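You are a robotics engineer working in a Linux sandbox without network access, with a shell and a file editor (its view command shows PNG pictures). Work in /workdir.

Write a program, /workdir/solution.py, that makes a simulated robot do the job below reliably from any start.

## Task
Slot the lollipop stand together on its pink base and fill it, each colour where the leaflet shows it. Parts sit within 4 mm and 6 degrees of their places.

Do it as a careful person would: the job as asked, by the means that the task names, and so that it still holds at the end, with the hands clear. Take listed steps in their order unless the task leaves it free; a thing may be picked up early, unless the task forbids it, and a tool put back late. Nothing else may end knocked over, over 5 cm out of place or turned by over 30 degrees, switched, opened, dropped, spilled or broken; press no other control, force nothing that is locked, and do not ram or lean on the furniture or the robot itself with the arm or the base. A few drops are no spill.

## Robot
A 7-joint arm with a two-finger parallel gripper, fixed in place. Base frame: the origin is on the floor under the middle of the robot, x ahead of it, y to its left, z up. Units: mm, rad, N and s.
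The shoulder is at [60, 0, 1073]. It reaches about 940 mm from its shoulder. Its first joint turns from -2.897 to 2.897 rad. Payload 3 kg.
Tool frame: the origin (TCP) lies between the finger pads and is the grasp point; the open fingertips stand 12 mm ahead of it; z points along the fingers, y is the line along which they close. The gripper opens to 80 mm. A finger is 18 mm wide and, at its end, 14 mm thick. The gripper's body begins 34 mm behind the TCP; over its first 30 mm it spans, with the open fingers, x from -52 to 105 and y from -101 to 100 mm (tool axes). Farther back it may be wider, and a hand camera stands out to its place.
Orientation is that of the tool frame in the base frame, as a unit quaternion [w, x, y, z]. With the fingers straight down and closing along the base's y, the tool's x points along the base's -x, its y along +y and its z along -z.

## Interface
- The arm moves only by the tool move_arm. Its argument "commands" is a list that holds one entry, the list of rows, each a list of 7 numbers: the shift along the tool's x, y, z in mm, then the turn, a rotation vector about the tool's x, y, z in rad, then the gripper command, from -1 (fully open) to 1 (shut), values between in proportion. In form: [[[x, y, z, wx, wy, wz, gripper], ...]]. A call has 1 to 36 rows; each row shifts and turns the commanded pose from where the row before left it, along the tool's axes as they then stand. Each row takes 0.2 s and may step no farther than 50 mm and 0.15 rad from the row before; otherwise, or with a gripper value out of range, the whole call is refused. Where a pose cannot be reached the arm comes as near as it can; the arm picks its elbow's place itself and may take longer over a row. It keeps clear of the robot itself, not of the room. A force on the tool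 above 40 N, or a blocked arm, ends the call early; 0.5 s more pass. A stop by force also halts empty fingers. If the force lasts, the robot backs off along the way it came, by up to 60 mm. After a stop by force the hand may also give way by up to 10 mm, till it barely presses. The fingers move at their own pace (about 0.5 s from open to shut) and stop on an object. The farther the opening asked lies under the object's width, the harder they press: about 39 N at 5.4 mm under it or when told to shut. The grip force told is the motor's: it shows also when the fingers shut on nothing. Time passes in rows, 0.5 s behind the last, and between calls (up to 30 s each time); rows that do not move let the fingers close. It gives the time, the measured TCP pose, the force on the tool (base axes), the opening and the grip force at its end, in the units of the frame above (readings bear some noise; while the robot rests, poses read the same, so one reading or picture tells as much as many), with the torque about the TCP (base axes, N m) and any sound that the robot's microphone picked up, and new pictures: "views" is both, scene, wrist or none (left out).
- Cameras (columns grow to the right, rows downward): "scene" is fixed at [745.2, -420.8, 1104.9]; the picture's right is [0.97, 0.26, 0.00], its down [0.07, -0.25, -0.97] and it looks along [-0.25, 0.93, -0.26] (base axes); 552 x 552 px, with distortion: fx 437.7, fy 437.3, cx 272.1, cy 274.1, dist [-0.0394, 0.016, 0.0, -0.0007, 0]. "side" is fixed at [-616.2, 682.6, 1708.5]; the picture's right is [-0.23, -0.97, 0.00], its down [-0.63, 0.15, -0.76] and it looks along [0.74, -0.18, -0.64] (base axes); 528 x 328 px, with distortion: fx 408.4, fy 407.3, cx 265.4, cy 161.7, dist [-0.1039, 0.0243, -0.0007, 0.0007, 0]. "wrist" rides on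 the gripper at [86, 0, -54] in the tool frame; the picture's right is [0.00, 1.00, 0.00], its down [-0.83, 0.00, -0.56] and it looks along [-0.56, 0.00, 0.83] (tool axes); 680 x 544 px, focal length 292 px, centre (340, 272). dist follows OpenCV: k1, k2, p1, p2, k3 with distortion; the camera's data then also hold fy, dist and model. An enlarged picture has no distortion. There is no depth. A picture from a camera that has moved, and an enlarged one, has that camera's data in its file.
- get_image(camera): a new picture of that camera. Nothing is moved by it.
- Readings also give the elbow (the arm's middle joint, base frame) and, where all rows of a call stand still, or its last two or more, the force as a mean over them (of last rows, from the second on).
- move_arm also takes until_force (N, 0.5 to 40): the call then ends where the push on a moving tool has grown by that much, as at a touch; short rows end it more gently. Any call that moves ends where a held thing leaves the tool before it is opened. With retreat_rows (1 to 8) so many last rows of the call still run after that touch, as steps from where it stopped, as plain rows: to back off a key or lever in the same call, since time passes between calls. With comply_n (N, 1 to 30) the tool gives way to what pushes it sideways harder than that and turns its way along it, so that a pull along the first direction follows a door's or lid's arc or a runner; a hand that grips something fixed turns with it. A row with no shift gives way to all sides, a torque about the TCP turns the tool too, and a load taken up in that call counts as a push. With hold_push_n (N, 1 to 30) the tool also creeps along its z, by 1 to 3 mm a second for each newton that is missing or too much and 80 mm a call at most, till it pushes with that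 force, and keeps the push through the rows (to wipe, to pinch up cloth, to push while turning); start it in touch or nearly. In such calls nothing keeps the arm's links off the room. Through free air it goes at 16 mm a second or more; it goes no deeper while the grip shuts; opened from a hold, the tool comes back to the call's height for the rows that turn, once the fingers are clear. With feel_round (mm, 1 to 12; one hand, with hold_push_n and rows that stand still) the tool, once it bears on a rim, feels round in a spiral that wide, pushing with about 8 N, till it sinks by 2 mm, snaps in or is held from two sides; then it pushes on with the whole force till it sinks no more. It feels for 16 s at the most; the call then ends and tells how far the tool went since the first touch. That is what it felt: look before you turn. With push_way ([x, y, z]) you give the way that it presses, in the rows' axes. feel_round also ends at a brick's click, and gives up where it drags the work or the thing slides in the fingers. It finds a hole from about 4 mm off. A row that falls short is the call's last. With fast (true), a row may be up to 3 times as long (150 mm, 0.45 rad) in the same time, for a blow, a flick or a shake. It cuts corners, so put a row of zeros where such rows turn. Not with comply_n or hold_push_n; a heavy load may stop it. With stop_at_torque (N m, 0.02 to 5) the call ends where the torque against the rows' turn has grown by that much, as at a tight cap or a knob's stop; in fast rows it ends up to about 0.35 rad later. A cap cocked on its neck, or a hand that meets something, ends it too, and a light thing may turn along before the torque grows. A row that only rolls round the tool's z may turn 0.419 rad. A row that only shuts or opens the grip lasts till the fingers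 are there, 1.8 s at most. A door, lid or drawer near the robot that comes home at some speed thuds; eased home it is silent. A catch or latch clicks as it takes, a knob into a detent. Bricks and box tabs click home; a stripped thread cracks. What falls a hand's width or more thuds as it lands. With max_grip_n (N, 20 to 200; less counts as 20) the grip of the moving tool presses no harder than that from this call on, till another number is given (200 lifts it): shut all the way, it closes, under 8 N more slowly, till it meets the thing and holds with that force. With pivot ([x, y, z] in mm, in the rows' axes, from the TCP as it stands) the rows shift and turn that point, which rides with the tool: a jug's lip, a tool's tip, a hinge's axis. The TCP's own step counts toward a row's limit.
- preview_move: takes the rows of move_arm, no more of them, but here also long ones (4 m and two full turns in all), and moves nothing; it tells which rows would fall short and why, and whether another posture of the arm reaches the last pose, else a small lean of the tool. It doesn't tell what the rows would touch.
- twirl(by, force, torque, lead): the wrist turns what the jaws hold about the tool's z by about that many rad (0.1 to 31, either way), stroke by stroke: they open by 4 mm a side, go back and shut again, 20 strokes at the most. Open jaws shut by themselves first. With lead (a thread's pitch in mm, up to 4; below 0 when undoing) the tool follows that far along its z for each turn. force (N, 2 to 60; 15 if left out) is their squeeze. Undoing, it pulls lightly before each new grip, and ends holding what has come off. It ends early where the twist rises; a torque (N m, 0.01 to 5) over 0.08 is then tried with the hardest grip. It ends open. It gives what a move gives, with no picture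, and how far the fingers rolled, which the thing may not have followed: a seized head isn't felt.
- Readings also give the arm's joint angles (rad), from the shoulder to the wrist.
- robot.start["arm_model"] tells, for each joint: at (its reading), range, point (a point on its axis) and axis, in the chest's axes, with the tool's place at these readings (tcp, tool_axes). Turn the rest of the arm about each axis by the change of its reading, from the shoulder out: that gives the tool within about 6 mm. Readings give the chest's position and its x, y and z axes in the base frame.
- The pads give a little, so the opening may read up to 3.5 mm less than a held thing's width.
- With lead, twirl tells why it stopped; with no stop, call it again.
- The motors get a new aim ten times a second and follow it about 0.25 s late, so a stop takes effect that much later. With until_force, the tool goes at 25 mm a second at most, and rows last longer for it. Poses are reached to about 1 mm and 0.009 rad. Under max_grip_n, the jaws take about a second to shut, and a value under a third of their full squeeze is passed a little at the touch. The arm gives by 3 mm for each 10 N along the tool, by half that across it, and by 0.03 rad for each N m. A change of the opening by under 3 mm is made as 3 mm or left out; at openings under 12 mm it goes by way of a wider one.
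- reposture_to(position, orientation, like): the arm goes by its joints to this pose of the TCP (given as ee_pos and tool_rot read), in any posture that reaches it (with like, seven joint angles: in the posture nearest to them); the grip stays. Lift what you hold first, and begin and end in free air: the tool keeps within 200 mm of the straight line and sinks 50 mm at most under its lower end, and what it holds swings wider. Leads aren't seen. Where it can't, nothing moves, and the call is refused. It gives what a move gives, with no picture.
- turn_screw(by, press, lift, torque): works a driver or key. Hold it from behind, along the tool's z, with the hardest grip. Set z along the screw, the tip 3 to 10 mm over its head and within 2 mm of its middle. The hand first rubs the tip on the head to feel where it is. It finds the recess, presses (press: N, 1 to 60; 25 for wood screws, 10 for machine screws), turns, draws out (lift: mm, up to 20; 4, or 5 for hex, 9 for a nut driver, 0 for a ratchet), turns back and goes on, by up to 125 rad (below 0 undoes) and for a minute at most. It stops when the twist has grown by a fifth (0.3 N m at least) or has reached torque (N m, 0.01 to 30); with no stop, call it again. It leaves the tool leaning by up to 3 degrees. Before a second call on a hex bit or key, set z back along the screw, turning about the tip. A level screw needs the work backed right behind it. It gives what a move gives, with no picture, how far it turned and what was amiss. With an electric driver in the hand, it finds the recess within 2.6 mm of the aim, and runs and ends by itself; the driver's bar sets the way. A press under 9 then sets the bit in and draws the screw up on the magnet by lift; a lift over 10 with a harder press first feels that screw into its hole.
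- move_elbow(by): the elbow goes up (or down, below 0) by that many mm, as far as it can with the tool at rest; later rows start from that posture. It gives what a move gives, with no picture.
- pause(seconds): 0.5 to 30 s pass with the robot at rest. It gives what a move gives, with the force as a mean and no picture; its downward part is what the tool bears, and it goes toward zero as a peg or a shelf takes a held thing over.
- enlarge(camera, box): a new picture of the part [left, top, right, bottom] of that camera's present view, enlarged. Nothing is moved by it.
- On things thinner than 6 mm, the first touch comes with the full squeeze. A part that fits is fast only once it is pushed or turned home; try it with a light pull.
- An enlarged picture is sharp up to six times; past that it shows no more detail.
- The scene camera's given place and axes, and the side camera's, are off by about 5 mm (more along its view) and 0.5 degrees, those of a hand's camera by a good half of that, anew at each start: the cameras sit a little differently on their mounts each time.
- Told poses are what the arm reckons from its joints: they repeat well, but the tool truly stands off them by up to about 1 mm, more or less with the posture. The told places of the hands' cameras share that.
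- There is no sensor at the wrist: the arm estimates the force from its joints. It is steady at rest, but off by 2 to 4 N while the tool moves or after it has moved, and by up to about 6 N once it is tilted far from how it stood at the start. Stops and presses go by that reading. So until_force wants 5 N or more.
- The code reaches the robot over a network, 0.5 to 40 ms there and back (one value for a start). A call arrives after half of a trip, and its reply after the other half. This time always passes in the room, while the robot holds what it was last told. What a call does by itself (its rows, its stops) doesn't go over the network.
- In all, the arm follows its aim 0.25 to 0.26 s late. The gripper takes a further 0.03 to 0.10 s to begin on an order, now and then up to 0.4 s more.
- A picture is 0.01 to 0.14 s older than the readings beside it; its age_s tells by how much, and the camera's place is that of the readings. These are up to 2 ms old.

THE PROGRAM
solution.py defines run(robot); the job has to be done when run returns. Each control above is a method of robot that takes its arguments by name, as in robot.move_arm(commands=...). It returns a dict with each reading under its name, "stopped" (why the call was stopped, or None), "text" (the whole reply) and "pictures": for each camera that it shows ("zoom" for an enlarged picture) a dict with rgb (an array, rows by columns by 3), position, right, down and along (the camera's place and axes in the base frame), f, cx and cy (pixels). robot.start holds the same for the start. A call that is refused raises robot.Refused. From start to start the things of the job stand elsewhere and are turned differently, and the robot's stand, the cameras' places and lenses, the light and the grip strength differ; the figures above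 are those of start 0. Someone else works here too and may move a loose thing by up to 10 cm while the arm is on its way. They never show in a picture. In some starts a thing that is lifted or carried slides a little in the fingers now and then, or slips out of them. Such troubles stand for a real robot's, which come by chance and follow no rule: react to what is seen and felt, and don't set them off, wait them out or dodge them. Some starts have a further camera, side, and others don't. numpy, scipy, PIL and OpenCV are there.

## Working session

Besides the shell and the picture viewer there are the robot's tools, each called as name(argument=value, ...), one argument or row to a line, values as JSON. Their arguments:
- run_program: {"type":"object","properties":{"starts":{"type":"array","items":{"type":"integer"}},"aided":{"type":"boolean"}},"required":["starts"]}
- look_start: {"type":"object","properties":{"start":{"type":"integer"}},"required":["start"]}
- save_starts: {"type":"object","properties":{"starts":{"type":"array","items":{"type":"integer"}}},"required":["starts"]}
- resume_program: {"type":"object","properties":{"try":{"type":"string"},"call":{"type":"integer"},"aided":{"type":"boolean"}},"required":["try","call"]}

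Start 0 reads:
time_s: 0.0
ee_pos: [431.6, 114.3, 1044.7]
tool_rot: [0.0, 0.001, 1.0, 0.001]
force: [0.0, 0.0, 0.0]
ft_torque: [0.0, 0.0, 0.0]
opening: 80.0
grip_force: 0.0
joint angles: [0.272, -0.457, 0.024, 2.608, 0.016, 0.991, 0.288]
elbow: [-4.0, -15.9, 1393.1]
chest position: [-0.1, 0.0, 1072.9]
chest axes: [[1.0, 0.0, 0.0], [0.0, 1.0, 0.0], [0.0, 0.0, 1.0]]
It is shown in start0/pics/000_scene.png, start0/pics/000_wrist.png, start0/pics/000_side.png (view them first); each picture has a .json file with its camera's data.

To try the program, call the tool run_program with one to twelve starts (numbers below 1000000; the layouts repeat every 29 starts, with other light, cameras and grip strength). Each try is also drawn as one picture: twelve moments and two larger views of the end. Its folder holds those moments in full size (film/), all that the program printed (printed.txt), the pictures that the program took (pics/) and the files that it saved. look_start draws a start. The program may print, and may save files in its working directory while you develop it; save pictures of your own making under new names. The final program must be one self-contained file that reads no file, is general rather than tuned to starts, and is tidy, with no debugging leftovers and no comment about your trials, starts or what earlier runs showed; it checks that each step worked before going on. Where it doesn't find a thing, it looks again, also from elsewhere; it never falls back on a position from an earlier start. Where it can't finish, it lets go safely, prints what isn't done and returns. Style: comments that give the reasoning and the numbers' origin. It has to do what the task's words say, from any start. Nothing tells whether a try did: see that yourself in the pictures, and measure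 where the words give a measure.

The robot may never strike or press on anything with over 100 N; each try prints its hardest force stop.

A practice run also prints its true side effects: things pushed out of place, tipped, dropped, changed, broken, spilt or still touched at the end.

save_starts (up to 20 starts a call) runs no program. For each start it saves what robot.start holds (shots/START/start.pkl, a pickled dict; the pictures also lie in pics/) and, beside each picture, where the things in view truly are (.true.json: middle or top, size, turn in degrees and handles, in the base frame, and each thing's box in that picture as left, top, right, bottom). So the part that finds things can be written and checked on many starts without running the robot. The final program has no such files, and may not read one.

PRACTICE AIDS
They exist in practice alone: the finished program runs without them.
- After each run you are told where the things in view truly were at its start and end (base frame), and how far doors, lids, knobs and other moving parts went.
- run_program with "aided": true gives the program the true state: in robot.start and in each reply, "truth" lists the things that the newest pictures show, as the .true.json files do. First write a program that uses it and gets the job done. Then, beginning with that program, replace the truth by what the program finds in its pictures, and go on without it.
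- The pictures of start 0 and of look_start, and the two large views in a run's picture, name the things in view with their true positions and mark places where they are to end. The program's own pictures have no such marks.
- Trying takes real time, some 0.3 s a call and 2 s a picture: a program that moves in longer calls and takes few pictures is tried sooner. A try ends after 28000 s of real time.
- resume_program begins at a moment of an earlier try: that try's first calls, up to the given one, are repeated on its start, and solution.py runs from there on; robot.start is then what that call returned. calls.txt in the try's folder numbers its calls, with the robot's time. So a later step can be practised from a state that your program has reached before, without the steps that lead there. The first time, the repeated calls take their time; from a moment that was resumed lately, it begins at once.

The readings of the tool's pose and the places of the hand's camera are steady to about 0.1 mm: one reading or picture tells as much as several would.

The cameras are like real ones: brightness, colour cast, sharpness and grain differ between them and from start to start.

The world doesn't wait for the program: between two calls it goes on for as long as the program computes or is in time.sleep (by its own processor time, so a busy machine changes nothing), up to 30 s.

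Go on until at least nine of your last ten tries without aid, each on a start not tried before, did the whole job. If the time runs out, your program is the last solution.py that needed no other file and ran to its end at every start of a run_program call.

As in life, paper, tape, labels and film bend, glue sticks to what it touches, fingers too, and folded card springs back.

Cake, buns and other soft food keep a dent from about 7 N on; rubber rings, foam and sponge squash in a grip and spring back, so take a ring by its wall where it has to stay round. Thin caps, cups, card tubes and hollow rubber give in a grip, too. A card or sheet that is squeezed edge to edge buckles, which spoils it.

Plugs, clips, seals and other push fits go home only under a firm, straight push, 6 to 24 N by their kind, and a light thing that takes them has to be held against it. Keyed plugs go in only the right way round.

```bash
cd /workdir && ls -laR . | head -50 && for f in start0/pics/*.json; do echo $f; cat $f; echo; done; nproc; free -g; python3 -c "import cv2, scipy, numpy; print(cv2.__version__, scipy.__version__, numpy.__version__)"
```

```text
.:
total 16
drwxr-xr-x  4 agent agent 4096 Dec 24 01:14 .
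drwxr-xr-x 22 root  root  4096 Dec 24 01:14 ..
drwxr-xr-x  2 agent agent 4096 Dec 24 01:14 pics
drwxr-xr-x  3 agent agent 4096 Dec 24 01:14 start0

./pics:
total 8
drwxr-xr-x 2 agent agent 4096 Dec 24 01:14 .
drwxr-xr-x 4 agent agent 4096 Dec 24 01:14 ..

./start0:
total 12
drwxr-xr-x 3 agent agent 4096 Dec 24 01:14 .
drwxr-xr-x 4 agent agent 4096 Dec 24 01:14 ..
drwxr-xr-x 2 agent agent 4096 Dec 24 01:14 pics

./start0/pics:
total 1184
drwxr-xr-x 2 agent agent   4096 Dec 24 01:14 .
drwxr-xr-x 3 agent agent   4096 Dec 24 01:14 ..
-rw-r--r-- 1 agent agent    270 Jan  1  1970 000_scene.json
-rw-r--r-- 1 agent agent 400693 Jan  1  1970 000_scene.png
-rw-r--r-- 1 agent agent    276 Jan  1  1970 000_side.json
-rw-r--r-- 1 agent agent 302078 Jan  1  1970 000_side.png
-rw-r--r-- 1 agent agent    192 Jan  1  1970 000_wrist.json
-rw-r--r-- 1 agent agent 487113 Jan  1  1970 000_wrist.png
start0/pics/000_scene.json
{"position": [745.2, -420.8, 1104.9], "right": [0.9651, 0.262, 0.0], "down": [0.0673, -0.2481, -0.9664], "along": [-0.2532, 0.9326, -0.2571], "f": 437.7, "cx": 272.1, "cy": 274.1, "fy": 437.3, "dist": [-0.0394, 0.016, 0.0, -0.0007, 0], "model": "radial", "age_s": 0.106}
start0/pics/000_side.json
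{"position": [-616.2, 682.6, 1708.5], "right": [-0.2338, -0.9723, 0.0], "down": [-0.627, 0.1507, -0.7643], "along": [0.7431, -0.1787, -0.6448], "f": 408.4, "cx": 265.4, "cy": 161.7, "fy": 407.3, "dist": [-0.1039, 0.0243, -0.0007, 0.0007, 0], "model": "radial", "age_s": 0.087}
start0/pics/000_wrist.json
{"position": [345.8, 114.5, 1099.3], "right": [0.0012, 1.0, 0.0021], "down": [0.8265, -0.0022, 0.5629], "along": [0.5629, 0.001, -0.8265], "f": 291.7, "cx": 340.0, "cy": 272.0, "age_s": 0.042}
2
               total        used        free      shared  buff/cache   available
Mem:               3           0           3           0           0           3
Swap:              0           0           0
4.12.0 1.16.1 2.3.5
```

View /workdir/start0/pics/000_scene.png

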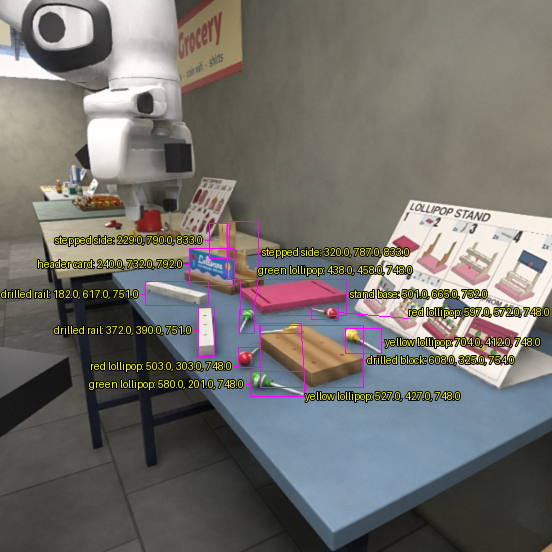

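View /workdir/start0/pics/000_wrist.png

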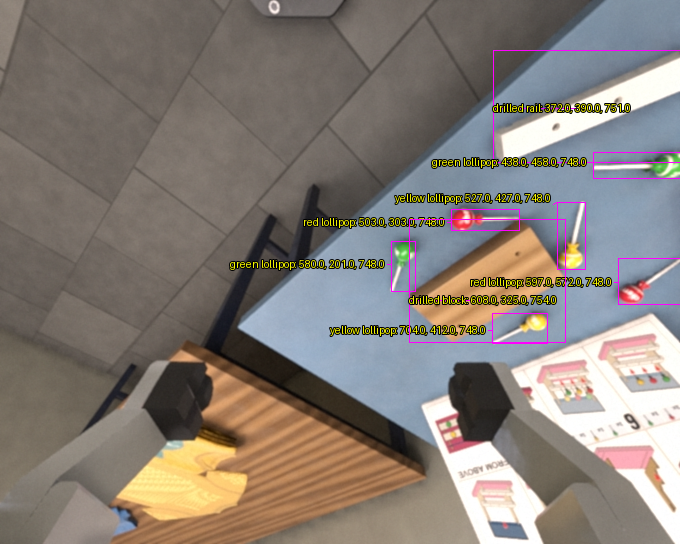

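View /workdir/start0/pics/000_side.png

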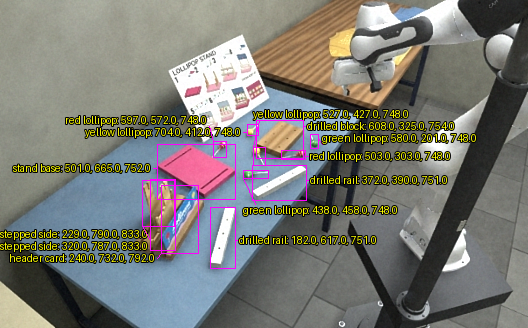

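save_starts(
  starts=[0,1,2,3,4,5,6,7,8,9,10,11,12,13,14,15,16,17,18,19],
)

```text
shots/0: start.pkl, pics/000_scene.true.json, pics/000_wrist.true.json, pics/000_side.true.json
shots/1: start.pkl, pics/000_scene.true.json, pics/000_wrist.true.json, pics/000_side.true.json
shots/2: start.pkl, pics/000_scene.true.json, pics/000_wrist.true.json, pics/000_side.true.json
shots/3: start.pkl, pics/000_scene.true.json, pics/000_wrist.true.json, pics/000_side.true.json
shots/4: start.pkl, pics/000_scene.true.json, pics/000_wrist.true.json, pics/000_side.true.json
shots/5: start.pkl, pics/000_scene.true.json, pics/000_wrist.true.json, pics/000_side.true.json
shots/6: start.pkl, pics/000_scene.true.json, pics/000_wrist.true.json, pics/000_side.true.json
shots/7: start.pkl, pics/000_scene.true.json, pics/000_wrist.true.json, pics/000_side.true.json
shots/8: start.pkl, pics/000_scene.true.json, pics/000_wrist.true.json, pics/000_side.true.json
shots/9: start.pkl, pics/000_scene.true.json, pics/000_wrist.true.json, pics/000_side.true.json
shots/10: start.pkl, pics/000_scene.true.json, pics/000_wrist.true.json, pics/000_side.true.json
shots/11: start.pkl, pics/000_scene.true.json, pics/000_wrist.true.json, pics/000_side.true.json
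shots/12: start.pkl, pics/000_scene.true.json, pics/000_wrist.true.json, pics/000_side.true.json
shots/13: start.pkl, pics/000_scene.true.json, pics/000_wrist.true.json, pics/000_side.true.json
shots/14: start.pkl, pics/000_scene.true.json, pics/000_wrist.true.json, pics/000_side.true.json
shots/15: start.pkl, pics/000_scene.true.json, pics/000_wrist.true.json, pics/000_side.true.json
shots/16: start.pkl, pics/000_scene.true.json, pics/000_wrist.true.json, pics/000_side.true.json
shots/17: start.pkl, pics/000_scene.true.json, pics/000_wrist.true.json, pics/000_side.true.json
shots/18: start.pkl, pics/000_scene.true.json, pics/000_wrist.true.json, pics/000_side.true.json
shots/19: start.pkl, pics/000_scene.true.json, pics/000_wrist.true.json, pics/000_side.true.json
```

```bash
cd /workdir && ls -R shots/0; cat shots/0/pics/000_scene.true.json; echo; python3 -c "
import pickle
d=pickle.load(open('shots/0/start.pkl','rb'))
for k,v in d.items():
    if k=='pictures':
        for c,p in v.items():
            print(c,{a:(b.shape if a=='rgb' else b) for a,b in p.items()})
    else: print(k,repr(v))
"
```

```text
shots/0:
pics
start.pkl

shots/0/pics:
000_scene.json
000_scene.png
000_scene.true.json
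000_side.json
000_side.png
000_side.true.json
000_wrist.json
000_wrist.png
000_wrist.true.json
{"time_s": 0.0, "things": [{"name": "stand base", "centre": [501.0, 665.0, 752.0], "size": [236.0, 156.0, 24.0], "yaw": -142.0, "tilt": 0, "foot_top_z": [740.0, 764.0], "box": [240, 279, 346, 315]}, {"name": "stepped side", "centre": [229.0, 790.0, 833.0], "size": [130.0, 6.0, 175.0], "yaw": -31.0, "tilt": 0, "foot_top_z": [746.0, 921.0], "box": [209, 223, 229, 258]}, {"name": "stepped side", "centre": [320.0, 787.0, 833.0], "size": [130.0, 6.0, 175.0], "yaw": 149.0, "tilt": 0, "foot_top_z": [746.0, 921.0], "box": [227, 221, 258, 279]}, {"name": "drilled rail", "centre": [182.0, 617.0, 751.0], "size": [216.0, 30.0, 22.0], "yaw": -21.0, "tilt": 0, "foot_top_z": [740.0, 762.0], "box": [145, 281, 208, 305]}, {"name": "drilled rail", "centre": [372.0, 390.0, 751.0], "size": [216.0, 30.0, 22.0], "yaw": 115.0, "tilt": 0, "foot_top_z": [740.0, 762.0], "box": [198, 307, 214, 356]}, {"name": "header card", "centre": [240.0, 732.0, 792.0], "size": [216.0, 3.0, 92.0], "yaw": -31.0, "tilt": 0, "foot_top_z": [746.0, 838.0], "box": [189, 248, 234, 285]}, {"name": "red lollipop", "centre": [503.0, 303.0, 748.0], "size": [27.0, 27.0, 90.0], "yaw": -5.0, "tilt": 81, "foot_top_z": [725.0, 772.0], "box": [238, 347, 260, 367]}, {"name": "yellow lollipop", "centre": [704.0, 412.0, 748.0], "size": [27.0, 27.0, 90.0], "yaw": -129.0, "tilt": 81, "foot_top_z": [725.0, 772.0], "box": [345, 328, 381, 353]}, {"name": "green lollipop", "centre": [438.0, 458.0, 748.0], "size": [27.0, 27.0, 90.0], "yaw": -178.0, "tilt": 81, "foot_top_z": [725.0, 772.0], "box": [239, 309, 254, 333]}, {"name": "green lollipop", "centre": [580.0, 201.0, 748.0], "size": [27.0, 27.0, 90.0], "yaw": -98.0, "tilt": 81, "foot_top_z":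 [725.0, 772.0], "box": [250, 371, 304, 396]}, {"name": "red lollipop", "centre": [597.0, 572.0, 748.0], "size": [27.0, 27.0, 90.0], "yaw": 46.0, "tilt": 81, "foot_top_z": [725.0, 772.0], "box": [311, 307, 338, 319]}, {"name": "yellow lollipop", "centre": [527.0, 427.0, 748.0], "size": [27.0, 27.0, 90.0], "yaw": 100.0, "tilt": 81, "foot_top_z": [725.0, 772.0], "box": [259, 323, 301, 333]}, {"name": "drilled block", "centre": [608.0, 325.0, 754.0], "size": [180.0, 110.0, 28.0], "yaw": -45.0, "tilt": 0, "foot_top_z": [740.0, 768.0], "box": [260, 325, 363, 387]}]}
stopped None
text 'time_s: 0.0\nee_pos: [431.6, 114.3, 1044.7]\ntool_rot: [0.0, 0.001, 1.0, 0.001]\nforce: [0.0, 0.0, 0.0]\nft_torque: [0.0, 0.0, 0.0]\nopening: 80.0\ngrip_force: 0.0\njoint angles: [0.272, -0.457, 0.024, 2.608, 0.016, 0.991, 0.288]\nelbow: [-4.0, -15.9, 1393.1]\nchest position: [-0.1, 0.0, 1072.9]\nchest axes: [[1.0, 0.0, 0.0], [0.0, 1.0, 0.0], [0.0, 0.0, 1.0]]'
time_s 0.0
ee_pos [431.6, 114.3, 1044.7]
tool_rot [0.0, 0.001, 1.0, 0.001]
force [0.0, 0.0, 0.0]
ft_torque [0.0, 0.0, 0.0]
opening 80.0
grip_force 0.0
joint angles [0.272, -0.457, 0.024, 2.608, 0.016, 0.991, 0.288]
elbow [-4.0, -15.9, 1393.1]
chest position [-0.1, 0.0, 1072.9]
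chest axes [[1.0, 0.0, 0.0], [0.0, 1.0, 0.0], [0.0, 0.0, 1.0]]
scene {'position': array([ 745.2, -420.8, 1104.9]), 'right': array([0.9651, 0.262 , 0.    ]), 'down': array([ 0.0673, -0.2481, -0.9664]), 'along': array([-0.2532,  0.9326, -0.2571]), 'f': 437.7, 'cx': 272.1, 'cy': 274.1, 'fy': 437.3, 'dist': array([-0.0394,  0.016 ,  0.    , -0.0007,  0.    ]), 'model': 'radial', 'age_s': 0.106, 'rgb': (552, 552, 3)}
wrist {'position': array([ 345.8,  114.5, 1099.3]), 'right': array([0.0012, 1.    , 0.0021]), 'down': array([ 0.8265, -0.0022,  0.5629]), 'along': array([ 0.5629,  0.001 , -0.8265]), 'f': 291.7, 'cx': 340.0, 'cy': 272.0, 'age_s': 0.042, 'rgb': (544, 680, 3)}
side {'position': array([-616.2,  682.6, 1708.5]), 'right': array([-0.2338, -0.9723,  0.    ]), 'down': array([-0.627 ,  0.1507, -0.7643]), 'along': array([ 0.7431, -0.1787, -0.6448]), 'f': 408.4, 'cx': 265.4, 'cy': 161.7, 'fy': 407.3, 'dist': array([-0.1039,  0.0243, -0.0007,  0.0007,  0.    ]), 'model': 'radial', 'age_s': 0.087, 'rgb': (328, 528, 3)}
arm_model {'at': [0.27262, -0.45797, 0.02461, 2.60822, 0.01484, 0.99117, 0.2878], 'range': [[-2.86234, 2.86234], [-1.72788, 1.72788], [-2.86234, 2.86234], [0.10472, 3.03687], [-2.86234, 2.86234], [-0.57596, 3.12414], [-3.64774, 2.07694]], 'point': [[60.0, 0.0, 0.0], [60.0, 0.0, 0.0], [-74.6, -37.6, 283.4], [-3.9, -15.7, 319.9], [347.3, 89.2, 178.7], [347.3, 89.2, 178.7], [431.6, 114.3, 71.7]], 'axis': [[0.0, 0.0, 1.0], [-0.2692, 0.9631, 0.0], [-0.4258, -0.1191, 0.8969], [-0.2904, 0.9568, -0.0109], [0.8024, 0.2373, -0.5476], [-0.2826, 0.9592, 0.0016], [-0.0003, 0.0016, -1.0]], 'slides': [False, False, False, False, False, False, False], 'tcp': [431.6, 114.4, -28.3], 'tool_axes': [[-1.0, 0.0012, 0.0003], [0.0012, 1.0, 0.0016], [-0.0003, 0.0016, -1.0]]}
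```

```bash
cd /workdir && python3 -c "
import pickle,json,glob
for s in range(20):
    d=pickle.load(open(f'shots/{s}/start.pkl','rb'))
    th={}
    for f in sorted(glob.glob(f'shots/{s}/pics/*.true.json')):
        for t in json.load(open(f))['things']:
            th[(t['name'],tuple(t.get('centre',t.get('top',[]))))]=t
    print('==',s,d['ee_pos'],d['tool_rot'],d['chest position'],list(d['pictures']),d['pictures']['scene']['position'])
    for k,t in sorted(th.items()):
        print('   ',t['name'],t['centre'],t['size'],t['yaw'],t['tilt'],t['foot_top_z'], {a:b for a,b in t.items() if a not in ('name','centre','size','yaw','tilt','foot_top_z','box')} or '')
" | head -200
```

```text
== 0 [431.6, 114.3, 1044.7] [0.0, 0.001, 1.0, 0.001] [-0.1, 0.0, 1072.9] ['scene', 'wrist', 'side'] [ 745.2 -420.8 1104.9]
    drilled block [608.0, 325.0, 754.0] [180.0, 110.0, 28.0] -45.0 0 [740.0, 768.0] 
    drilled rail [182.0, 617.0, 751.0] [216.0, 30.0, 22.0] -21.0 0 [740.0, 762.0] 
    drilled rail [372.0, 390.0, 751.0] [216.0, 30.0, 22.0] 115.0 0 [740.0, 762.0] 
    green lollipop [438.0, 458.0, 748.0] [27.0, 27.0, 90.0] -178.0 81 [725.0, 772.0] 
    green lollipop [580.0, 201.0, 748.0] [27.0, 27.0, 90.0] -98.0 81 [725.0, 772.0] 
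    header card [240.0, 732.0, 792.0] [216.0, 3.0, 92.0] -31.0 0 [746.0, 838.0] 
    red lollipop [503.0, 303.0, 748.0] [27.0, 27.0, 90.0] -5.0 81 [725.0, 772.0] 
    red lollipop [597.0, 572.0, 748.0] [27.0, 27.0, 90.0] 46.0 81 [725.0, 772.0] 
    stand base [501.0, 665.0, 752.0] [236.0, 156.0, 24.0] -142.0 0 [740.0, 764.0] 
    stepped side [229.0, 790.0, 833.0] [130.0, 6.0, 175.0] -31.0 0 [746.0, 921.0] 
    stepped side [320.0, 787.0, 833.0] [130.0, 6.0, 175.0] 149.0 0 [746.0, 921.0] 
    yellow lollipop [527.0, 427.0, 748.0] [27.0, 27.0, 90.0] 100.0 81 [725.0, 772.0] 
    yellow lollipop [704.0, 412.0, 748.0] [27.0, 27.0, 90.0] -129.0 81 [725.0, 772.0] 
== 1 [429.6, 156.0, 1037.8] [0.001, -0.002, 1.0, -0.002] [-0.1, 0.3, 1073.1] ['scene', 'wrist', 'side'] [-524.5  814.9 1297.7]
    drilled block [396.0, 325.0, 754.0] [180.0, 110.0, 28.0] -45.0 0 [740.0, 768.0] 
    drilled rail [-17.0, 590.0, 751.0] [216.0, 30.0, 22.0] 132.0 0 [740.0, 762.0] 
    drilled rail [272.0, 247.0, 751.0] [216.0, 30.0, 22.0] -58.0 0 [740.0, 762.0] 
    green lollipop [213.0, 435.0, 748.0] [27.0, 27.0, 90.0] -132.0 81 [725.0, 772.0] 
    green lollipop [497.0, 340.0, 748.0] [27.0, 27.0, 90.0] -172.0 81 [725.0, 772.0] 
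    header card [122.0, 729.0, 792.0] [216.0, 3.0, 92.0] -11.0 0 [746.0, 838.0] 
    red lollipop [505.0, 452.0, 748.0] [27.0, 27.0, 90.0] 58.0 81 [725.0, 772.0] 
    red lollipop [612.0, 357.0, 748.0] [27.0, 27.0, 90.0] 59.0 81 [725.0, 772.0] 
    stand base [284.0, 536.0, 752.0] [236.0, 156.0, 24.0] -48.0 0 [740.0, 764.0] 
    stepped side [91.0, 779.0, 833.0] [130.0, 6.0, 175.0] -11.0 0 [746.0, 921.0] 
    stepped side [178.0, 808.0, 833.0] [130.0, 6.0, 175.0] 169.0 0 [746.0, 921.0] 
    yellow lollipop [77.0, 490.0, 748.0] [27.0, 27.0, 90.0] 35.0 81 [725.0, 772.0] 
    yellow lollipop [445.0, 149.0, 748.0] [27.0, 27.0, 90.0] -84.0 81 [725.0, 772.0] 
== 2 [482.7, 50.0, 1002.3] [0.0, 0.001, 1.0, 0.001] [-0.1, -0.0, 1073.0] ['scene', 'wrist', 'side'] [-829.1  676.8 1343.1]
    drilled block [573.0, 290.0, 754.0] [180.0, 110.0, 28.0] -45.0 0 [740.0, 768.0] 
    drilled rail [124.0, 619.0, 751.0] [216.0, 30.0, 22.0] -21.0 0 [740.0, 762.0] 
    drilled rail [292.0, 383.0, 751.0] [216.0, 30.0, 22.0] -43.0 0 [740.0, 762.0] 
    green lollipop [389.0, 246.0, 748.0] [27.0, 27.0, 90.0] 93.0 81 [725.0, 772.0] 
    green lollipop [692.0, 332.0, 748.0] [27.0, 27.0, 90.0] -141.0 81 [725.0, 772.0] 
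    header card [225.0, 707.0, 792.0] [216.0, 3.0, 92.0] -28.0 0 [746.0, 838.0] 
    red lollipop [586.0, 464.0, 748.0] [27.0, 27.0, 90.0] 95.0 81 [725.0, 772.0] 
    red lollipop [625.0, 411.0, 748.0] [27.0, 27.0, 90.0] -76.0 81 [725.0, 772.0] 
    stand base [400.0, 499.0, 752.0] [236.0, 156.0, 24.0] -46.0 0 [740.0, 764.0] 
    stepped side [210.0, 765.0, 833.0] [130.0, 6.0, 175.0] -28.0 0 [746.0, 921.0] 
    stepped side [301.0, 767.0, 833.0] [130.0, 6.0, 175.0] 152.0 0 [746.0, 921.0] 
    yellow lollipop [511.0, 185.0, 748.0] [27.0, 27.0, 90.0] -15.0 81 [725.0, 772.0] 
    yellow lollipop [616.0, 117.0, 749.0] [27.0, 27.0, 90.0] 8.0 81 [728.0, 769.0] 
== 3 [294.2, 385.7, 1015.6] [0.001, -0.001, 1.0, -0.001] [-0.1, 0.1, 1073.0] ['scene', 'wrist', 'side'] [-162.4  997.5 1222.7]
    drilled rail [221.0, 539.0, 751.0] [216.0, 30.0, 22.0] 130.0 0 [740.0, 762.0] 
    drilled rail [502.0, 335.0, 751.0] [216.0, 30.0, 22.0] -41.0 0 [740.0, 762.0] 
    green lollipop [847.0, 233.0, 748.0] [27.0, 27.0, 90.0] 173.0 81 [725.0, 772.0] 
    green lollipop [867.0, 148.0, 748.0] [27.0, 27.0, 90.0] 134.0 81 [725.0, 772.0] 
    header card [362.0, 591.0, 792.0] [216.0, 3.0, 92.0] -13.0 0 [746.0, 838.0] 
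    panel holder [372.0, 634.0, 753.0] [230.0, 124.0, 26.0] -13.0 0 [740.0, 766.0] 
    red lollipop [588.0, 157.0, 748.0] [27.0, 27.0, 90.0] 41.0 81 [725.0, 772.0] 
    red lollipop [671.0, 142.0, 748.0] [27.0, 27.0, 90.0] 43.0 81 [725.0, 772.0] 
    stand base [578.0, 456.0, 752.0] [236.0, 156.0, 24.0] -44.0 0 [740.0, 764.0] 
    stepped side [333.0, 643.0, 833.0] [130.0, 6.0, 175.0] -13.0 0 [746.0, 921.0] 
    stepped side [421.0, 668.0, 833.0] [130.0, 6.0, 175.0] 167.0 0 [746.0, 921.0] 
    yellow lollipop [485.0, 247.0, 749.0] [27.0, 27.0, 90.0] 17.0 81 [728.0, 769.0] 
    yellow lollipop [729.0, 370.0, 748.0] [27.0, 27.0, 90.0] -74.0 81 [725.0, 772.0] 
== 4 [466.4, 105.5, 1022.4] [0.001, -0.002, 1.0, 0.0] [-0.1, -0.0, 1072.9] ['scene', 'wrist', 'side'] [ 247.  -450.6 1199.3]
    drilled block [544.0, 341.0, 754.0] [180.0, 110.0, 28.0] -36.0 0 [740.0, 768.0] 
    drilled rail [41.0, 733.0, 751.0] [216.0, 30.0, 22.0] 145.0 0 [740.0, 762.0] 
    drilled rail [193.0, 548.0, 751.0] [216.0, 30.0, 22.0] 148.0 0 [740.0, 762.0] 
    green lollipop [266.0, 405.0, 749.0] [27.0, 27.0, 90.0] -38.0 81 [728.0, 769.0] 
    green lollipop [615.0, 208.0, 748.0] [27.0, 27.0, 90.0] 110.0 81 [725.0, 772.0] 
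    header card [169.0, 703.0, 792.0] [216.0, 3.0, 92.0] -45.0 0 [746.0, 838.0] 
    red lollipop [593.0, 204.0, 749.0] [27.0, 27.0, 90.0] 34.0 82 [727.0, 771.0] 
    red lollipop [604.0, 455.0, 748.0] [27.0, 27.0, 90.0] -160.0 81 [725.0, 772.0] 
    stand base [399.0, 555.0, 752.0] [236.0, 156.0, 24.0] -47.0 0 [740.0, 764.0] 
    stepped side [171.0, 763.0, 833.0] [130.0, 6.0, 175.0] -45.0 0 [746.0, 921.0] 
    stepped side [259.0, 738.0, 833.0] [130.0, 6.0, 175.0] 135.0 0 [746.0, 921.0] 
    yellow lollipop [335.0, 345.0, 748.0] [27.0, 27.0, 90.0] -100.0 81 [725.0, 772.0] 
    yellow lollipop [612.0, 326.0, 793.0] [27.0, 27.0, 90.0] -19.0 5 [747.0, 840.0] 
== 5 [508.1, 38.3, 986.9] [0.0, -0.001, 1.0, 0.0] [0.1, -0.2, 1073.1] ['scene', 'wrist', 'side'] [-458.4  274.3 1284.8]
    drilled block [714.0, 149.0, 754.0] [180.0, 110.0, 28.0] -45.0 0 [740.0, 768.0] 
    drilled rail [191.0, 486.0, 751.0] [216.0, 30.0, 22.0] -60.0 0 [740.0, 762.0] 
    drilled rail [458.0, 268.0, 751.0] [216.0, 30.0, 22.0] -48.0 0 [740.0, 762.0] 
    green lollipop [323.0, 323.0, 748.0] [27.0, 27.0, 90.0] -130.0 81 [725.0, 772.0] 
    green lollipop [561.0, 117.0, 748.0] [27.0, 27.0, 90.0] 15.0 81 [725.0, 772.0] 
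    header card [328.0, 509.0, 792.0] [216.0, 3.0, 92.0] -29.0 0 [746.0, 838.0] 
    red lollipop [728.0, 258.0, 748.0] [27.0, 27.0, 90.0] 53.0 81 [725.0, 772.0] 
    red lollipop [912.0, 51.0, 748.0] [27.0, 27.0, 90.0] 161.0 81 [725.0, 772.0] 
    stand base [553.0, 372.0, 752.0] [236.0, 156.0, 24.0] -49.0 0 [740.0, 764.0] 
    stepped side [314.0, 567.0, 833.0] [130.0, 6.0, 175.0] -29.0 0 [746.0, 921.0] 
    stepped side [406.0, 566.0, 833.0] [130.0, 6.0, 175.0] 151.0 0 [746.0, 921.0] 
    yellow lollipop [728.0, -21.0, 748.0] [27.0, 27.0, 90.0] 0.0 81 [725.0, 772.0] 
    yellow lollipop [782.0, 267.0, 748.0] [27.0, 27.0, 90.0] 84.0 81 [725.0, 772.0] 
== 6 [432.5, 58.8, 1073.9] [0.0, 0.0, 1.0, 0.0] [-0.0, 0.0, 1073.0] ['scene', 'wrist', 'side'] [-398.9  602.6 1258.4]
    drilled block [679.0, 255.0, 754.0] [180.0, 110.0, 28.0] -45.0 0 [740.0, 768.0] 
    drilled rail [194.0, 584.0, 751.0] [216.0, 30.0, 22.0] 143.0 0 [740.0, 762.0] 
    drilled rail [396.0, 430.0, 751.0] [216.0, 30.0, 22.0] -49.0 0 [740.0, 762.0] 
    green lollipop [575.0, 152.0, 748.0] [27.0, 27.0, 90.0] -144.0 81 [725.0, 772.0] 
    green lollipop [692.0, 69.0, 748.0] [27.0, 27.0, 90.0] 128.0 81 [725.0, 772.0] 
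    header card [319.0, 655.0, 792.0] [216.0, 3.0, 92.0] -20.0 0 [746.0, 838.0] 
    red lollipop [538.0, 261.0, 748.0] [27.0, 27.0, 90.0] -77.0 81 [725.0, 772.0] 
    red lollipop [680.0, 360.0, 748.0] [27.0, 27.0, 90.0] -162.0 81 [725.0, 772.0] 
    stand base [524.0, 496.0, 752.0] [236.0, 156.0, 24.0] -38.0 0 [740.0, 764.0] 
    stepped side [297.0, 711.0, 833.0] [130.0, 6.0, 175.0] -20.0 0 [746.0, 921.0] 
    stepped side [387.0, 724.0, 833.0] [130.0, 6.0, 175.0] 160.0 0 [746.0, 921.0] 
    yellow lollipop [419.0, 290.0, 748.0] [27.0, 27.0, 90.0] -61.0 81 [725.0, 772.0] 
    yellow lollipop [762.0, 422.0, 748.0] [27.0, 27.0, 90.0] -123.0 81 [725.0, 772.0] 
== 7 [400.9, 228.7, 1023.7] [0.0, 0.0, 1.0, 0.0] [-0.1, -0.1, 1073.0] ['scene', 'wrist', 'side'] [ 868.7 -603.5 1077.6]
    drilled block [714.0, 149.0, 754.0] [180.0, 110.0, 28.0] -45.0 0 [740.0, 768.0] 
    drilled rail [283.0, 435.0, 751.0] [216.0, 30.0, 22.0] -54.0 0 [740.0, 762.0] 
    drilled rail [441.0, 213.0, 751.0] [216.0, 30.0, 22.0] 138.0 0 [740.0, 762.0] 
    green lollipop [450.0, 290.0, 748.0] [27.0, 27.0, 90.0] -147.0 81 [725.0, 772.0] 
    green lollipop [898.0, 138.0, 748.0] [27.0, 27.0, 90.0] 100.0 81 [725.0, 772.0] 
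    header card [350.0, 557.0, 792.0] [216.0, 3.0, 92.0] -70.0 0 [746.0, 838.0] 
    panel holder [391.0, 572.0, 753.0] [230.0, 124.0, 26.0] -70.0 0 [740.0, 766.0] 
    red lollipop [821.0, 21.0, 748.0] [27.0, 27.0, 90.0] 124.0 81 [725.0, 772.0] 
    red lollipop [824.0, 206.0, 748.0] [27.0, 27.0, 90.0] 140.0 81 [725.0, 772.0] 
    stand base [558.0, 361.0, 752.0] [236.0, 156.0, 24.0] -45.0 0 [740.0, 764.0] 
    stepped side [377.0, 610.0, 833.0] [130.0, 6.0, 175.0] -70.0 0 [746.0, 921.0] 
    stepped side [446.0, 550.0, 833.0] [130.0, 6.0, 175.0] 110.0 0 [746.0, 921.0] 
    yellow lollipop [560.0, 124.0, 748.0] [27.0, 27.0, 90.0] 144.0 81 [725.0, 772.0] 
    yellow lollipop [668.0, 456.0, 748.0] [27.0, 27.0, 90.0] -73.0 81 [725.0, 772.0] 
== 8 [83.4, 499.6, 1008.3] [0.001, -0.001, 1.0, 0.0] [0.1, 0.1, 1073.0] ['scene', 'wrist', 'side'] [ 866.4 -299.2 1271.2]
    drilled rail [57.0, 590.0, 751.0] [216.0, 30.0, 22.0] 141.0 0 [740.0, 762.0] 
    drilled rail [310.0, 314.0, 751.0] [216.0, 30.0, 22.0] -41.0 0 [740.0, 762.0] 
    green lollipop [480.0, 170.0, 749.0] [27.0, 27.0, 90.0] -17.0 81 [728.0, 769.0] 
    green lollipop [502.0, 430.0, 748.0] [27.0, 27.0, 90.0] 140.0 81 [725.0, 772.0] 
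    header card [163.0, 638.0, 792.0] [216.0, 3.0, 92.0] -42.0 0 [746.0, 838.0] 
    panel holder [192.0, 671.0, 753.0] [230.0, 124.0, 26.0] -42.0 0 [740.0, 766.0] 
    red lollipop [413.0, 185.0, 748.0] [27.0, 27.0, 90.0] 120.0 81 [725.0, 772.0] 
    red lollipop [592.0, 334.0, 748.0] [27.0, 27.0, 90.0] 62.0 81 [725.0, 772.0] 
    stand base [433.0, 566.0, 752.0] [236.0, 156.0, 24.0] 36.0 0 [740.0, 764.0] 
    stepped side [163.0, 697.0, 833.0] [130.0, 6.0, 175.0] -42.0 0 [746.0, 921.0] 
    stepped side [252.0, 677.0, 833.0] [130.0, 6.0, 175.0] 138.0 0 [746.0, 921.0] 
    yellow lollipop [523.0, 108.0, 748.0] [27.0, 27.0, 90.0] 176.0 81 [725.0, 772.0] 
    yellow lollipop [570.0, 97.0, 748.0] [27.0, 27.0, 90.0] 131.0 81 [725.0, 772.0] 
== 9 [231.3, 399.2, 1071.5] [0.001, -0.002, 1.0, 0.001] [0.1, -0.0, 1072.8] ['scene', 'wrist', 'side'] [-842.   521.6 1229. ]
    drilled rail [146.0, 552.0, 751.0] [216.0, 30.0, 22.0] 154.0 0 [740.0, 762.0] 
    drilled rail [419.0, 414.0, 751.0] [216.0, 30.0, 22.0] -25.0 0 [740.0, 762.0] 
    green lollipop [483.0, 236.0, 748.0] [27.0, 27.0, 90.0] 40.0 81 [725.0, 772.0] 
    green lollipop [553.0, 428.0, 748.0] [27.0, 27.0, 90.0] 28.0 81 [725.0, 772.0] 
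    header card [244.0, 672.0, 792.0] [216.0, 3.0, 92.0] -13.0 0 [746.0, 838.0] 
    panel holder [254.0, 715.0, 753.0] [230.0, 124.0, 26.0] -13.0 0 [740.0, 766.0] 
    red lollipop [620.0, 354.0, 748.0] [27.0, 27.0, 90.0] 68.0 81 [725.0, 772.0] 
    red lollipop [714.0, 289.0, 748.0] [27.0, 27.0, 90.0] -160.0 81 [725.0, 772.0] 
    stand base [508.0, 601.0, 752.0] [236.0, 156.0, 24.0] 52.0 0 [740.0, 764.0] 
    stepped side [215.0, 724.0, 833.0] [130.0, 6.0, 175.0] -13.0 0 [746.0, 921.0] 
    stepped side [303.0, 749.0, 833.0] [130.0, 6.0, 175.0] 167.0 0 [746.0, 921.0] 
    yellow lollipop [604.0, 99.0, 748.0] [27.0, 27.0, 90.0] -80.0 81 [725.0, 772.0] 
    yellow lollipop [805.0, 173.0, 748.0] [27.0, 27.0, 90.0] -124.0 81 [725.0, 772.0] 
== 10 [356.9, 313.5, 1069.0] [0.0, -0.001, 1.0, 0.0] [0.1, -0.0, 1072.9] ['scene', 'wrist', 'side'] [-956.6  812.7 1135.5]
    drilled block [536.0, 273.0, 754.0] [180.0, 110.0, 28.0] -51.0 0 [740.0, 768.0] 
    drilled rail [-13.0, 645.0, 751.0] [216.0, 30.0, 22.0] 148.0 0 [740.0, 762.0] 
    drilled rail [279.0, 384.0, 751.0] [216.0, 30.0, 22.0] -13.0 0 [740.0, 762.0] 
    green lollipop [459.0, 412.0, 748.0] [27.0, 27.0, 90.0] -42.0 81 [725.0, 772.0] 
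    green lollipop [634.0, 324.0, 748.0] [27.0, 27.0, 90.0] -179.0 81 [725.0, 772.0] 
    header card [116.0, 658.0, 792.0] [216.0, 3.0, 92.0] -48.0 0 [746.0, 838.0] 
    red lollipop [601.0, 108.0, 748.0] [27.0, 27.0, 90.0] 117.0 81 [725.0, 772.0] 
    red lollipop [744.0, 222.0, 748.0] [27.0, 27.0, 90.0] -175.0 81 [725.0, 772.0] 
    stand base [452.0, 605.0, 752.0] [236.0, 156.0, 24.0] 46.0 0 [740.0, 764.0] 
    stepped side [122.0, 717.0, 833.0] [130.0, 6.0, 175.0] -48.0 0 [746.0, 921.0] 
    stepped side [208.0, 687.0, 833.0] [130.0, 6.0, 175.0] 132.0 0 [746.0, 921.0] 
    yellow lollipop [410.0, 199.0, 748.0] [27.0, 27.0, 90.0] -100.0 81 [725.0, 772.0] 
    yellow lollipop [457.0, 371.0, 748.0] [27.0, 27.0, 90.0] -71.0 81 [725.0, 772.0] 
== 11 [160.6, 405.5, 1060.1] [0.0, 0.0, 1.0, 0.0] [0.1, 0.1, 1072.9] ['scene', 'wrist', 'side'] [ 741.4 -478.8 1307.5]
    drilled rail [70.0, 654.0, 751.0] [216.0, 30.0, 22.0] 147.0 0 [740.0, 762.0] 
    drilled rail [304.0, 406.0, 751.0] [216.0, 30.0, 22.0] -45.0 0 [740.0, 762.0] 
    green lollipop [516.0, 611.0, 748.0] [27.0, 27.0, 90.0] 152.0 81 [725.0, 772.0] 
    green lollipop [756.0, 192.0, 748.0] [27.0, 27.0, 90.0] 74.0 81 [725.0, 772.0] 
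    header card [237.0, 676.0, 792.0] [216.0, 3.0, 92.0] -15.0 0 [746.0, 838.0] 
    panel holder [248.0, 719.0, 753.0] [230.0, 124.0, 26.0] -15.0 0 [740.0, 766.0] 
    red lollipop [572.0, 110.0, 748.0] [27.0, 27.0, 90.0] 150.0 81 [725.0, 772.0] 
    red lollipop [716.0, 326.0, 748.0] [27.0, 27.0, 90.0] -136.0 81 [725.0, 772.0] 
    stand base [452.0, 467.0, 752.0] [236.0, 156.0, 24.0] -45.0 0 [740.0, 764.0] 
    stepped side [210.0, 729.0, 833.0] [130.0, 6.0, 175.0] -15.0 0 [746.0, 921.0] 
    stepped side [298.0, 751.0, 833.0] [130.0, 6.0, 175.0] 165.0 0 [746.0, 921.0] 
    yellow lollipop [397.0, 202.0, 745.0] [27.0, 27.0, 90.0] 147.0 76 [718.0, 772.0] 
    yellow lollipop [638.0, 422.0, 748.0] [27.0, 27.0, 90.0] 81.0 81 [725.0, 772.0] 
== 12 [460.5, 152.9, 1015.7] [0.0, -0.001, 1.0, -0.001] [-0.0, -0.1, 1073.0] ['scene', 'wrist', 'side'] [-110.2  902.6 1075.6]
    drilled block [714.0, 149.0, 754.0] [180.0, 110.0, 28.0] -45.0 0 [740.0, 768.0] 
    drilled rail [301.0, 446.0, 751.0] [216.0, 30.0, 22.0] -64.0 0 [740.0, 762.0] 
    drilled rail [593.0, 70.0, 751.0] [216.0, 30.0, 22.0] 137.0 0 [740.0, 762.0] 
    green lollipop [612.0, 150.0, 748.0] [27.0, 27.0, 90.0] 12.0 81 [725.0, 772.0] 
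    green lollipop [807.0, 240.0, 748.0] [27.0, 27.0, 90.0] 40.0 81 [725.0, 772.0] 
    header card [370.0, 564.0, 792.0] [216.0, 3.0, 92.0] -18.0 0 [746.0, 838.0] 
    red lollipop [517.0, 194.0, 748.0] [27.0, 27.0, 90.0] 64.0 81 [725.0, 772.0] 
    red lollipop [730.0, 229.0, 748.0] [27.0, 27.0, 90.0] -152.0 81 [725.0, 772.0] 
    stand base [561.0, 348.0, 752.0] [236.0, 156.0, 24.0] -44.0 0 [740.0, 764.0] 
    stepped side [345.0, 618.0, 833.0] [130.0, 6.0, 175.0] -18.0 0 [746.0, 921.0] 
    stepped side [435.0, 635.0, 833.0] [130.0, 6.0, 175.0] 162.0 0 [746.0, 921.0] 
    yellow lollipop [850.0, -5.0, 748.0] [27.0, 27.0, 90.0] -69.0 81 [725.0, 772.0] 
    yellow lollipop [900.0, 135.0, 748.0] [27.0, 27.0, 90.0] -64.0 81 [725.0, 772.0] 
== 13 [422.6, 177.2, 1017.1] [0.0, 0.0, 1.0, 0.0] [-0.1, 0.2, 1073.1] ['scene', 'wrist', 'side'] [ 908.7 -302.7 1146.5]
    drilled block [537.0, 255.0, 754.0] [180.0, 110.0, 28.0] -45.0 0 [740.0, 768.0] 
    drilled rail [98.0, 617.0, 751.0] [216.0, 30.0, 22.0] 135.0 0 [740.0, 762.0] 
    drilled rail [217.0, 359.0, 751.0] [216.0, 30.0, 22.0] 120.0 0 [740.0, 762.0] 
    green lollipop [416.0, 258.0, 748.0] [27.0, 27.0, 90.0] 36.0 81 [725.0, 772.0] 
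    green lollipop [715.0, 338.0, 748.0] [27.0, 27.0, 90.0] 55.0 81 [725.0, 772.0] 
    header card [192.0, 680.0, 792.0] [216.0, 3.0, 92.0] -19.0 0 [746.0, 838.0] 
    red lollipop [570.0, 374.0, 748.0] [27.0, 27.0, 90.0] -154.0 81 [725.0, 772.0] 
    red lollipop [689.0, 178.0, 748.0] [27.0, 27.0, 90.0] 116.0 81 [725.0, 772.0] 
    stand base [357.0, 498.0, 752.0] [236.0, 156.0, 24.0] 32.0 0 [740.0, 764.0] 
    stepped side [169.0, 735.0, 833.0] [130.0, 6.0, 175.0] -19.0 0 [746.0, 921.0] 
    stepped side [259.0, 750.0, 833.0] [130.0, 6.0, 175.0] 161.0 0 [746.0, 921.0] 
    yellow lollipop [432.0, 173.0, 748.0] [27.0, 27.0, 90.0] -105.0 81 [725.0, 772.0] 
    yellow lollipop [594.0, 476.0, 748.0] [27.0, 27.0, 90.0] -126.0 81 [725.0, 772.0] 
== 14 [413.2, 377.5, 982.8] [0.0, 0.0, 1.0, 0.0] [0.1, 0.1, 1073.0] ['scene', 'wrist', 'side'] [ 1326.3 -1120.   1424.3]
    drilled block [643.0, 148.0, 754.0] [180.0, 110.0, 28.0] -45.0 0 [740.0, 768.0] 
    drilled rail [204.0, 459.0, 751.0] [216.0, 30.0, 22.0] 142.0 0 [740.0, 762.0] 
```

```bash
cd /workdir && mkdir -p v && python3 -c "
from PIL import Image
for k in range(2):
    W=Image.new('RGB',(552*3,552*2))
    for i in range(6):
        im=Image.open(f'shots/{k*6+i}/pics/000_scene.png');print(im.size)
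        W.paste(im,((i%3)*552,(i//3)*552))
    W.save(f'v/scenes{k}.png')
"
```

```text
(552, 552)
(552, 552)
(552, 552)
(552, 552)
(552, 552)
(552, 552)
(552, 552)
(552, 552)
(552, 552)
(552, 552)
(552, 552)
(552, 552)
```

View /workdir/v/scenes0.png

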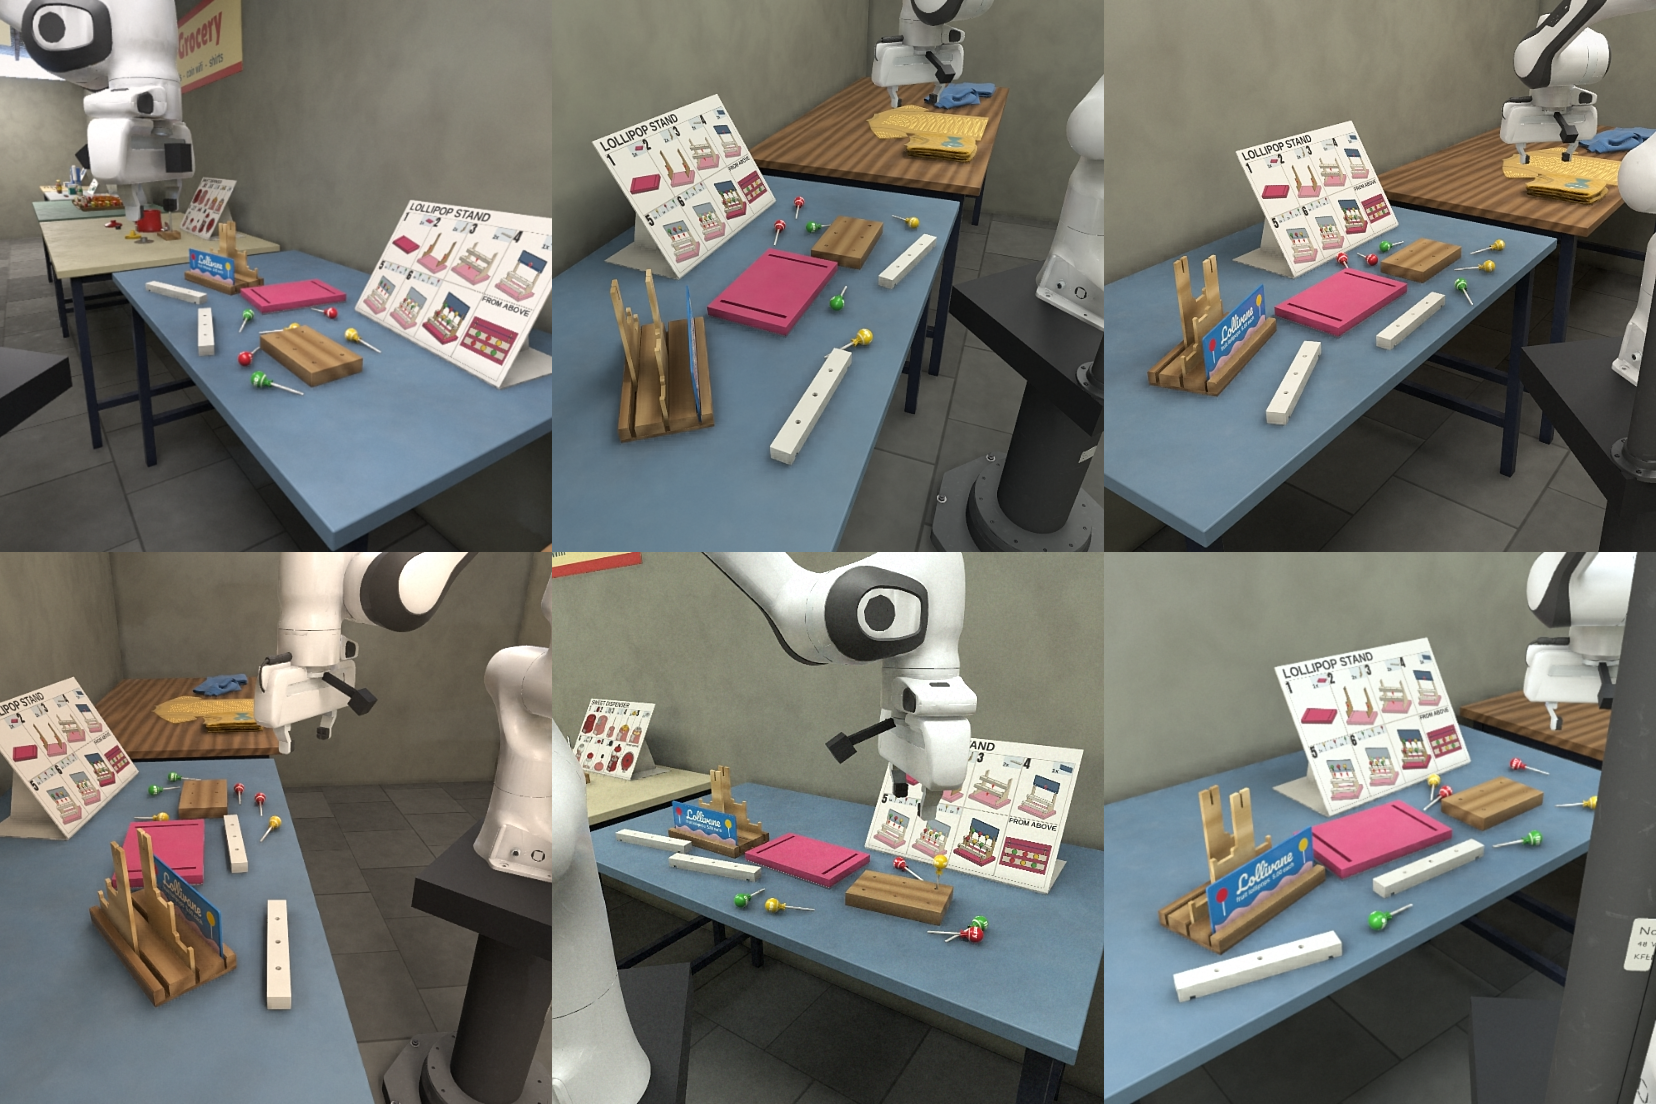

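save_starts(
  starts=[20,21,22,23,24,25,26,27,28,29,30,31,33,58,62,87,100,200,300,400],
)

```text
shots/20: start.pkl, pics/000_scene.true.json, pics/000_wrist.true.json, pics/000_side.true.json
shots/21: start.pkl, pics/000_scene.true.json, pics/000_wrist.true.json, pics/000_side.true.json
shots/22: start.pkl, pics/000_scene.true.json, pics/000_wrist.true.json, pics/000_side.true.json
shots/23: start.pkl, pics/000_scene.true.json, pics/000_wrist.true.json, pics/000_side.true.json
shots/24: start.pkl, pics/000_scene.true.json, pics/000_wrist.true.json, pics/000_side.true.json
shots/25: start.pkl, pics/000_scene.true.json, pics/000_wrist.true.json, pics/000_side.true.json
shots/26: start.pkl, pics/000_scene.true.json, pics/000_wrist.true.json, pics/000_side.true.json
shots/27: start.pkl, pics/000_scene.true.json, pics/000_wrist.true.json, pics/000_side.true.json
shots/28: start.pkl, pics/000_scene.true.json, pics/000_wrist.true.json, pics/000_side.true.json
shots/29: start.pkl, pics/000_scene.true.json, pics/000_wrist.true.json, pics/000_side.true.json
shots/30: start.pkl, pics/000_scene.true.json, pics/000_wrist.true.json, pics/000_side.true.json
shots/31: start.pkl, pics/000_scene.true.json, pics/000_wrist.true.json, pics/000_side.true.json
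shots/33: start.pkl, pics/000_scene.true.json, pics/000_wrist.true.json, pics/000_side.true.json
shots/58: start.pkl, pics/000_scene.true.json, pics/000_wrist.true.json, pics/000_side.true.json
shots/62: start.pkl, pics/000_scene.true.json, pics/000_wrist.true.json, pics/000_side.true.json
shots/87: start.pkl, pics/000_scene.true.json, pics/000_wrist.true.json, pics/000_side.true.json
shots/100: start.pkl, pics/000_scene.true.json, pics/000_wrist.true.json, pics/000_side.true.json
shots/200: start.pkl, pics/000_scene.true.json, pics/000_wrist.true.json, pics/000_side.true.json
shots/300: start.pkl, pics/000_scene.true.json, pics/000_wrist.true.json, pics/000_side.true.json
shots/400: start.pkl, pics/000_scene.true.json, pics/000_wrist.true.json, pics/000_side.true.json
```

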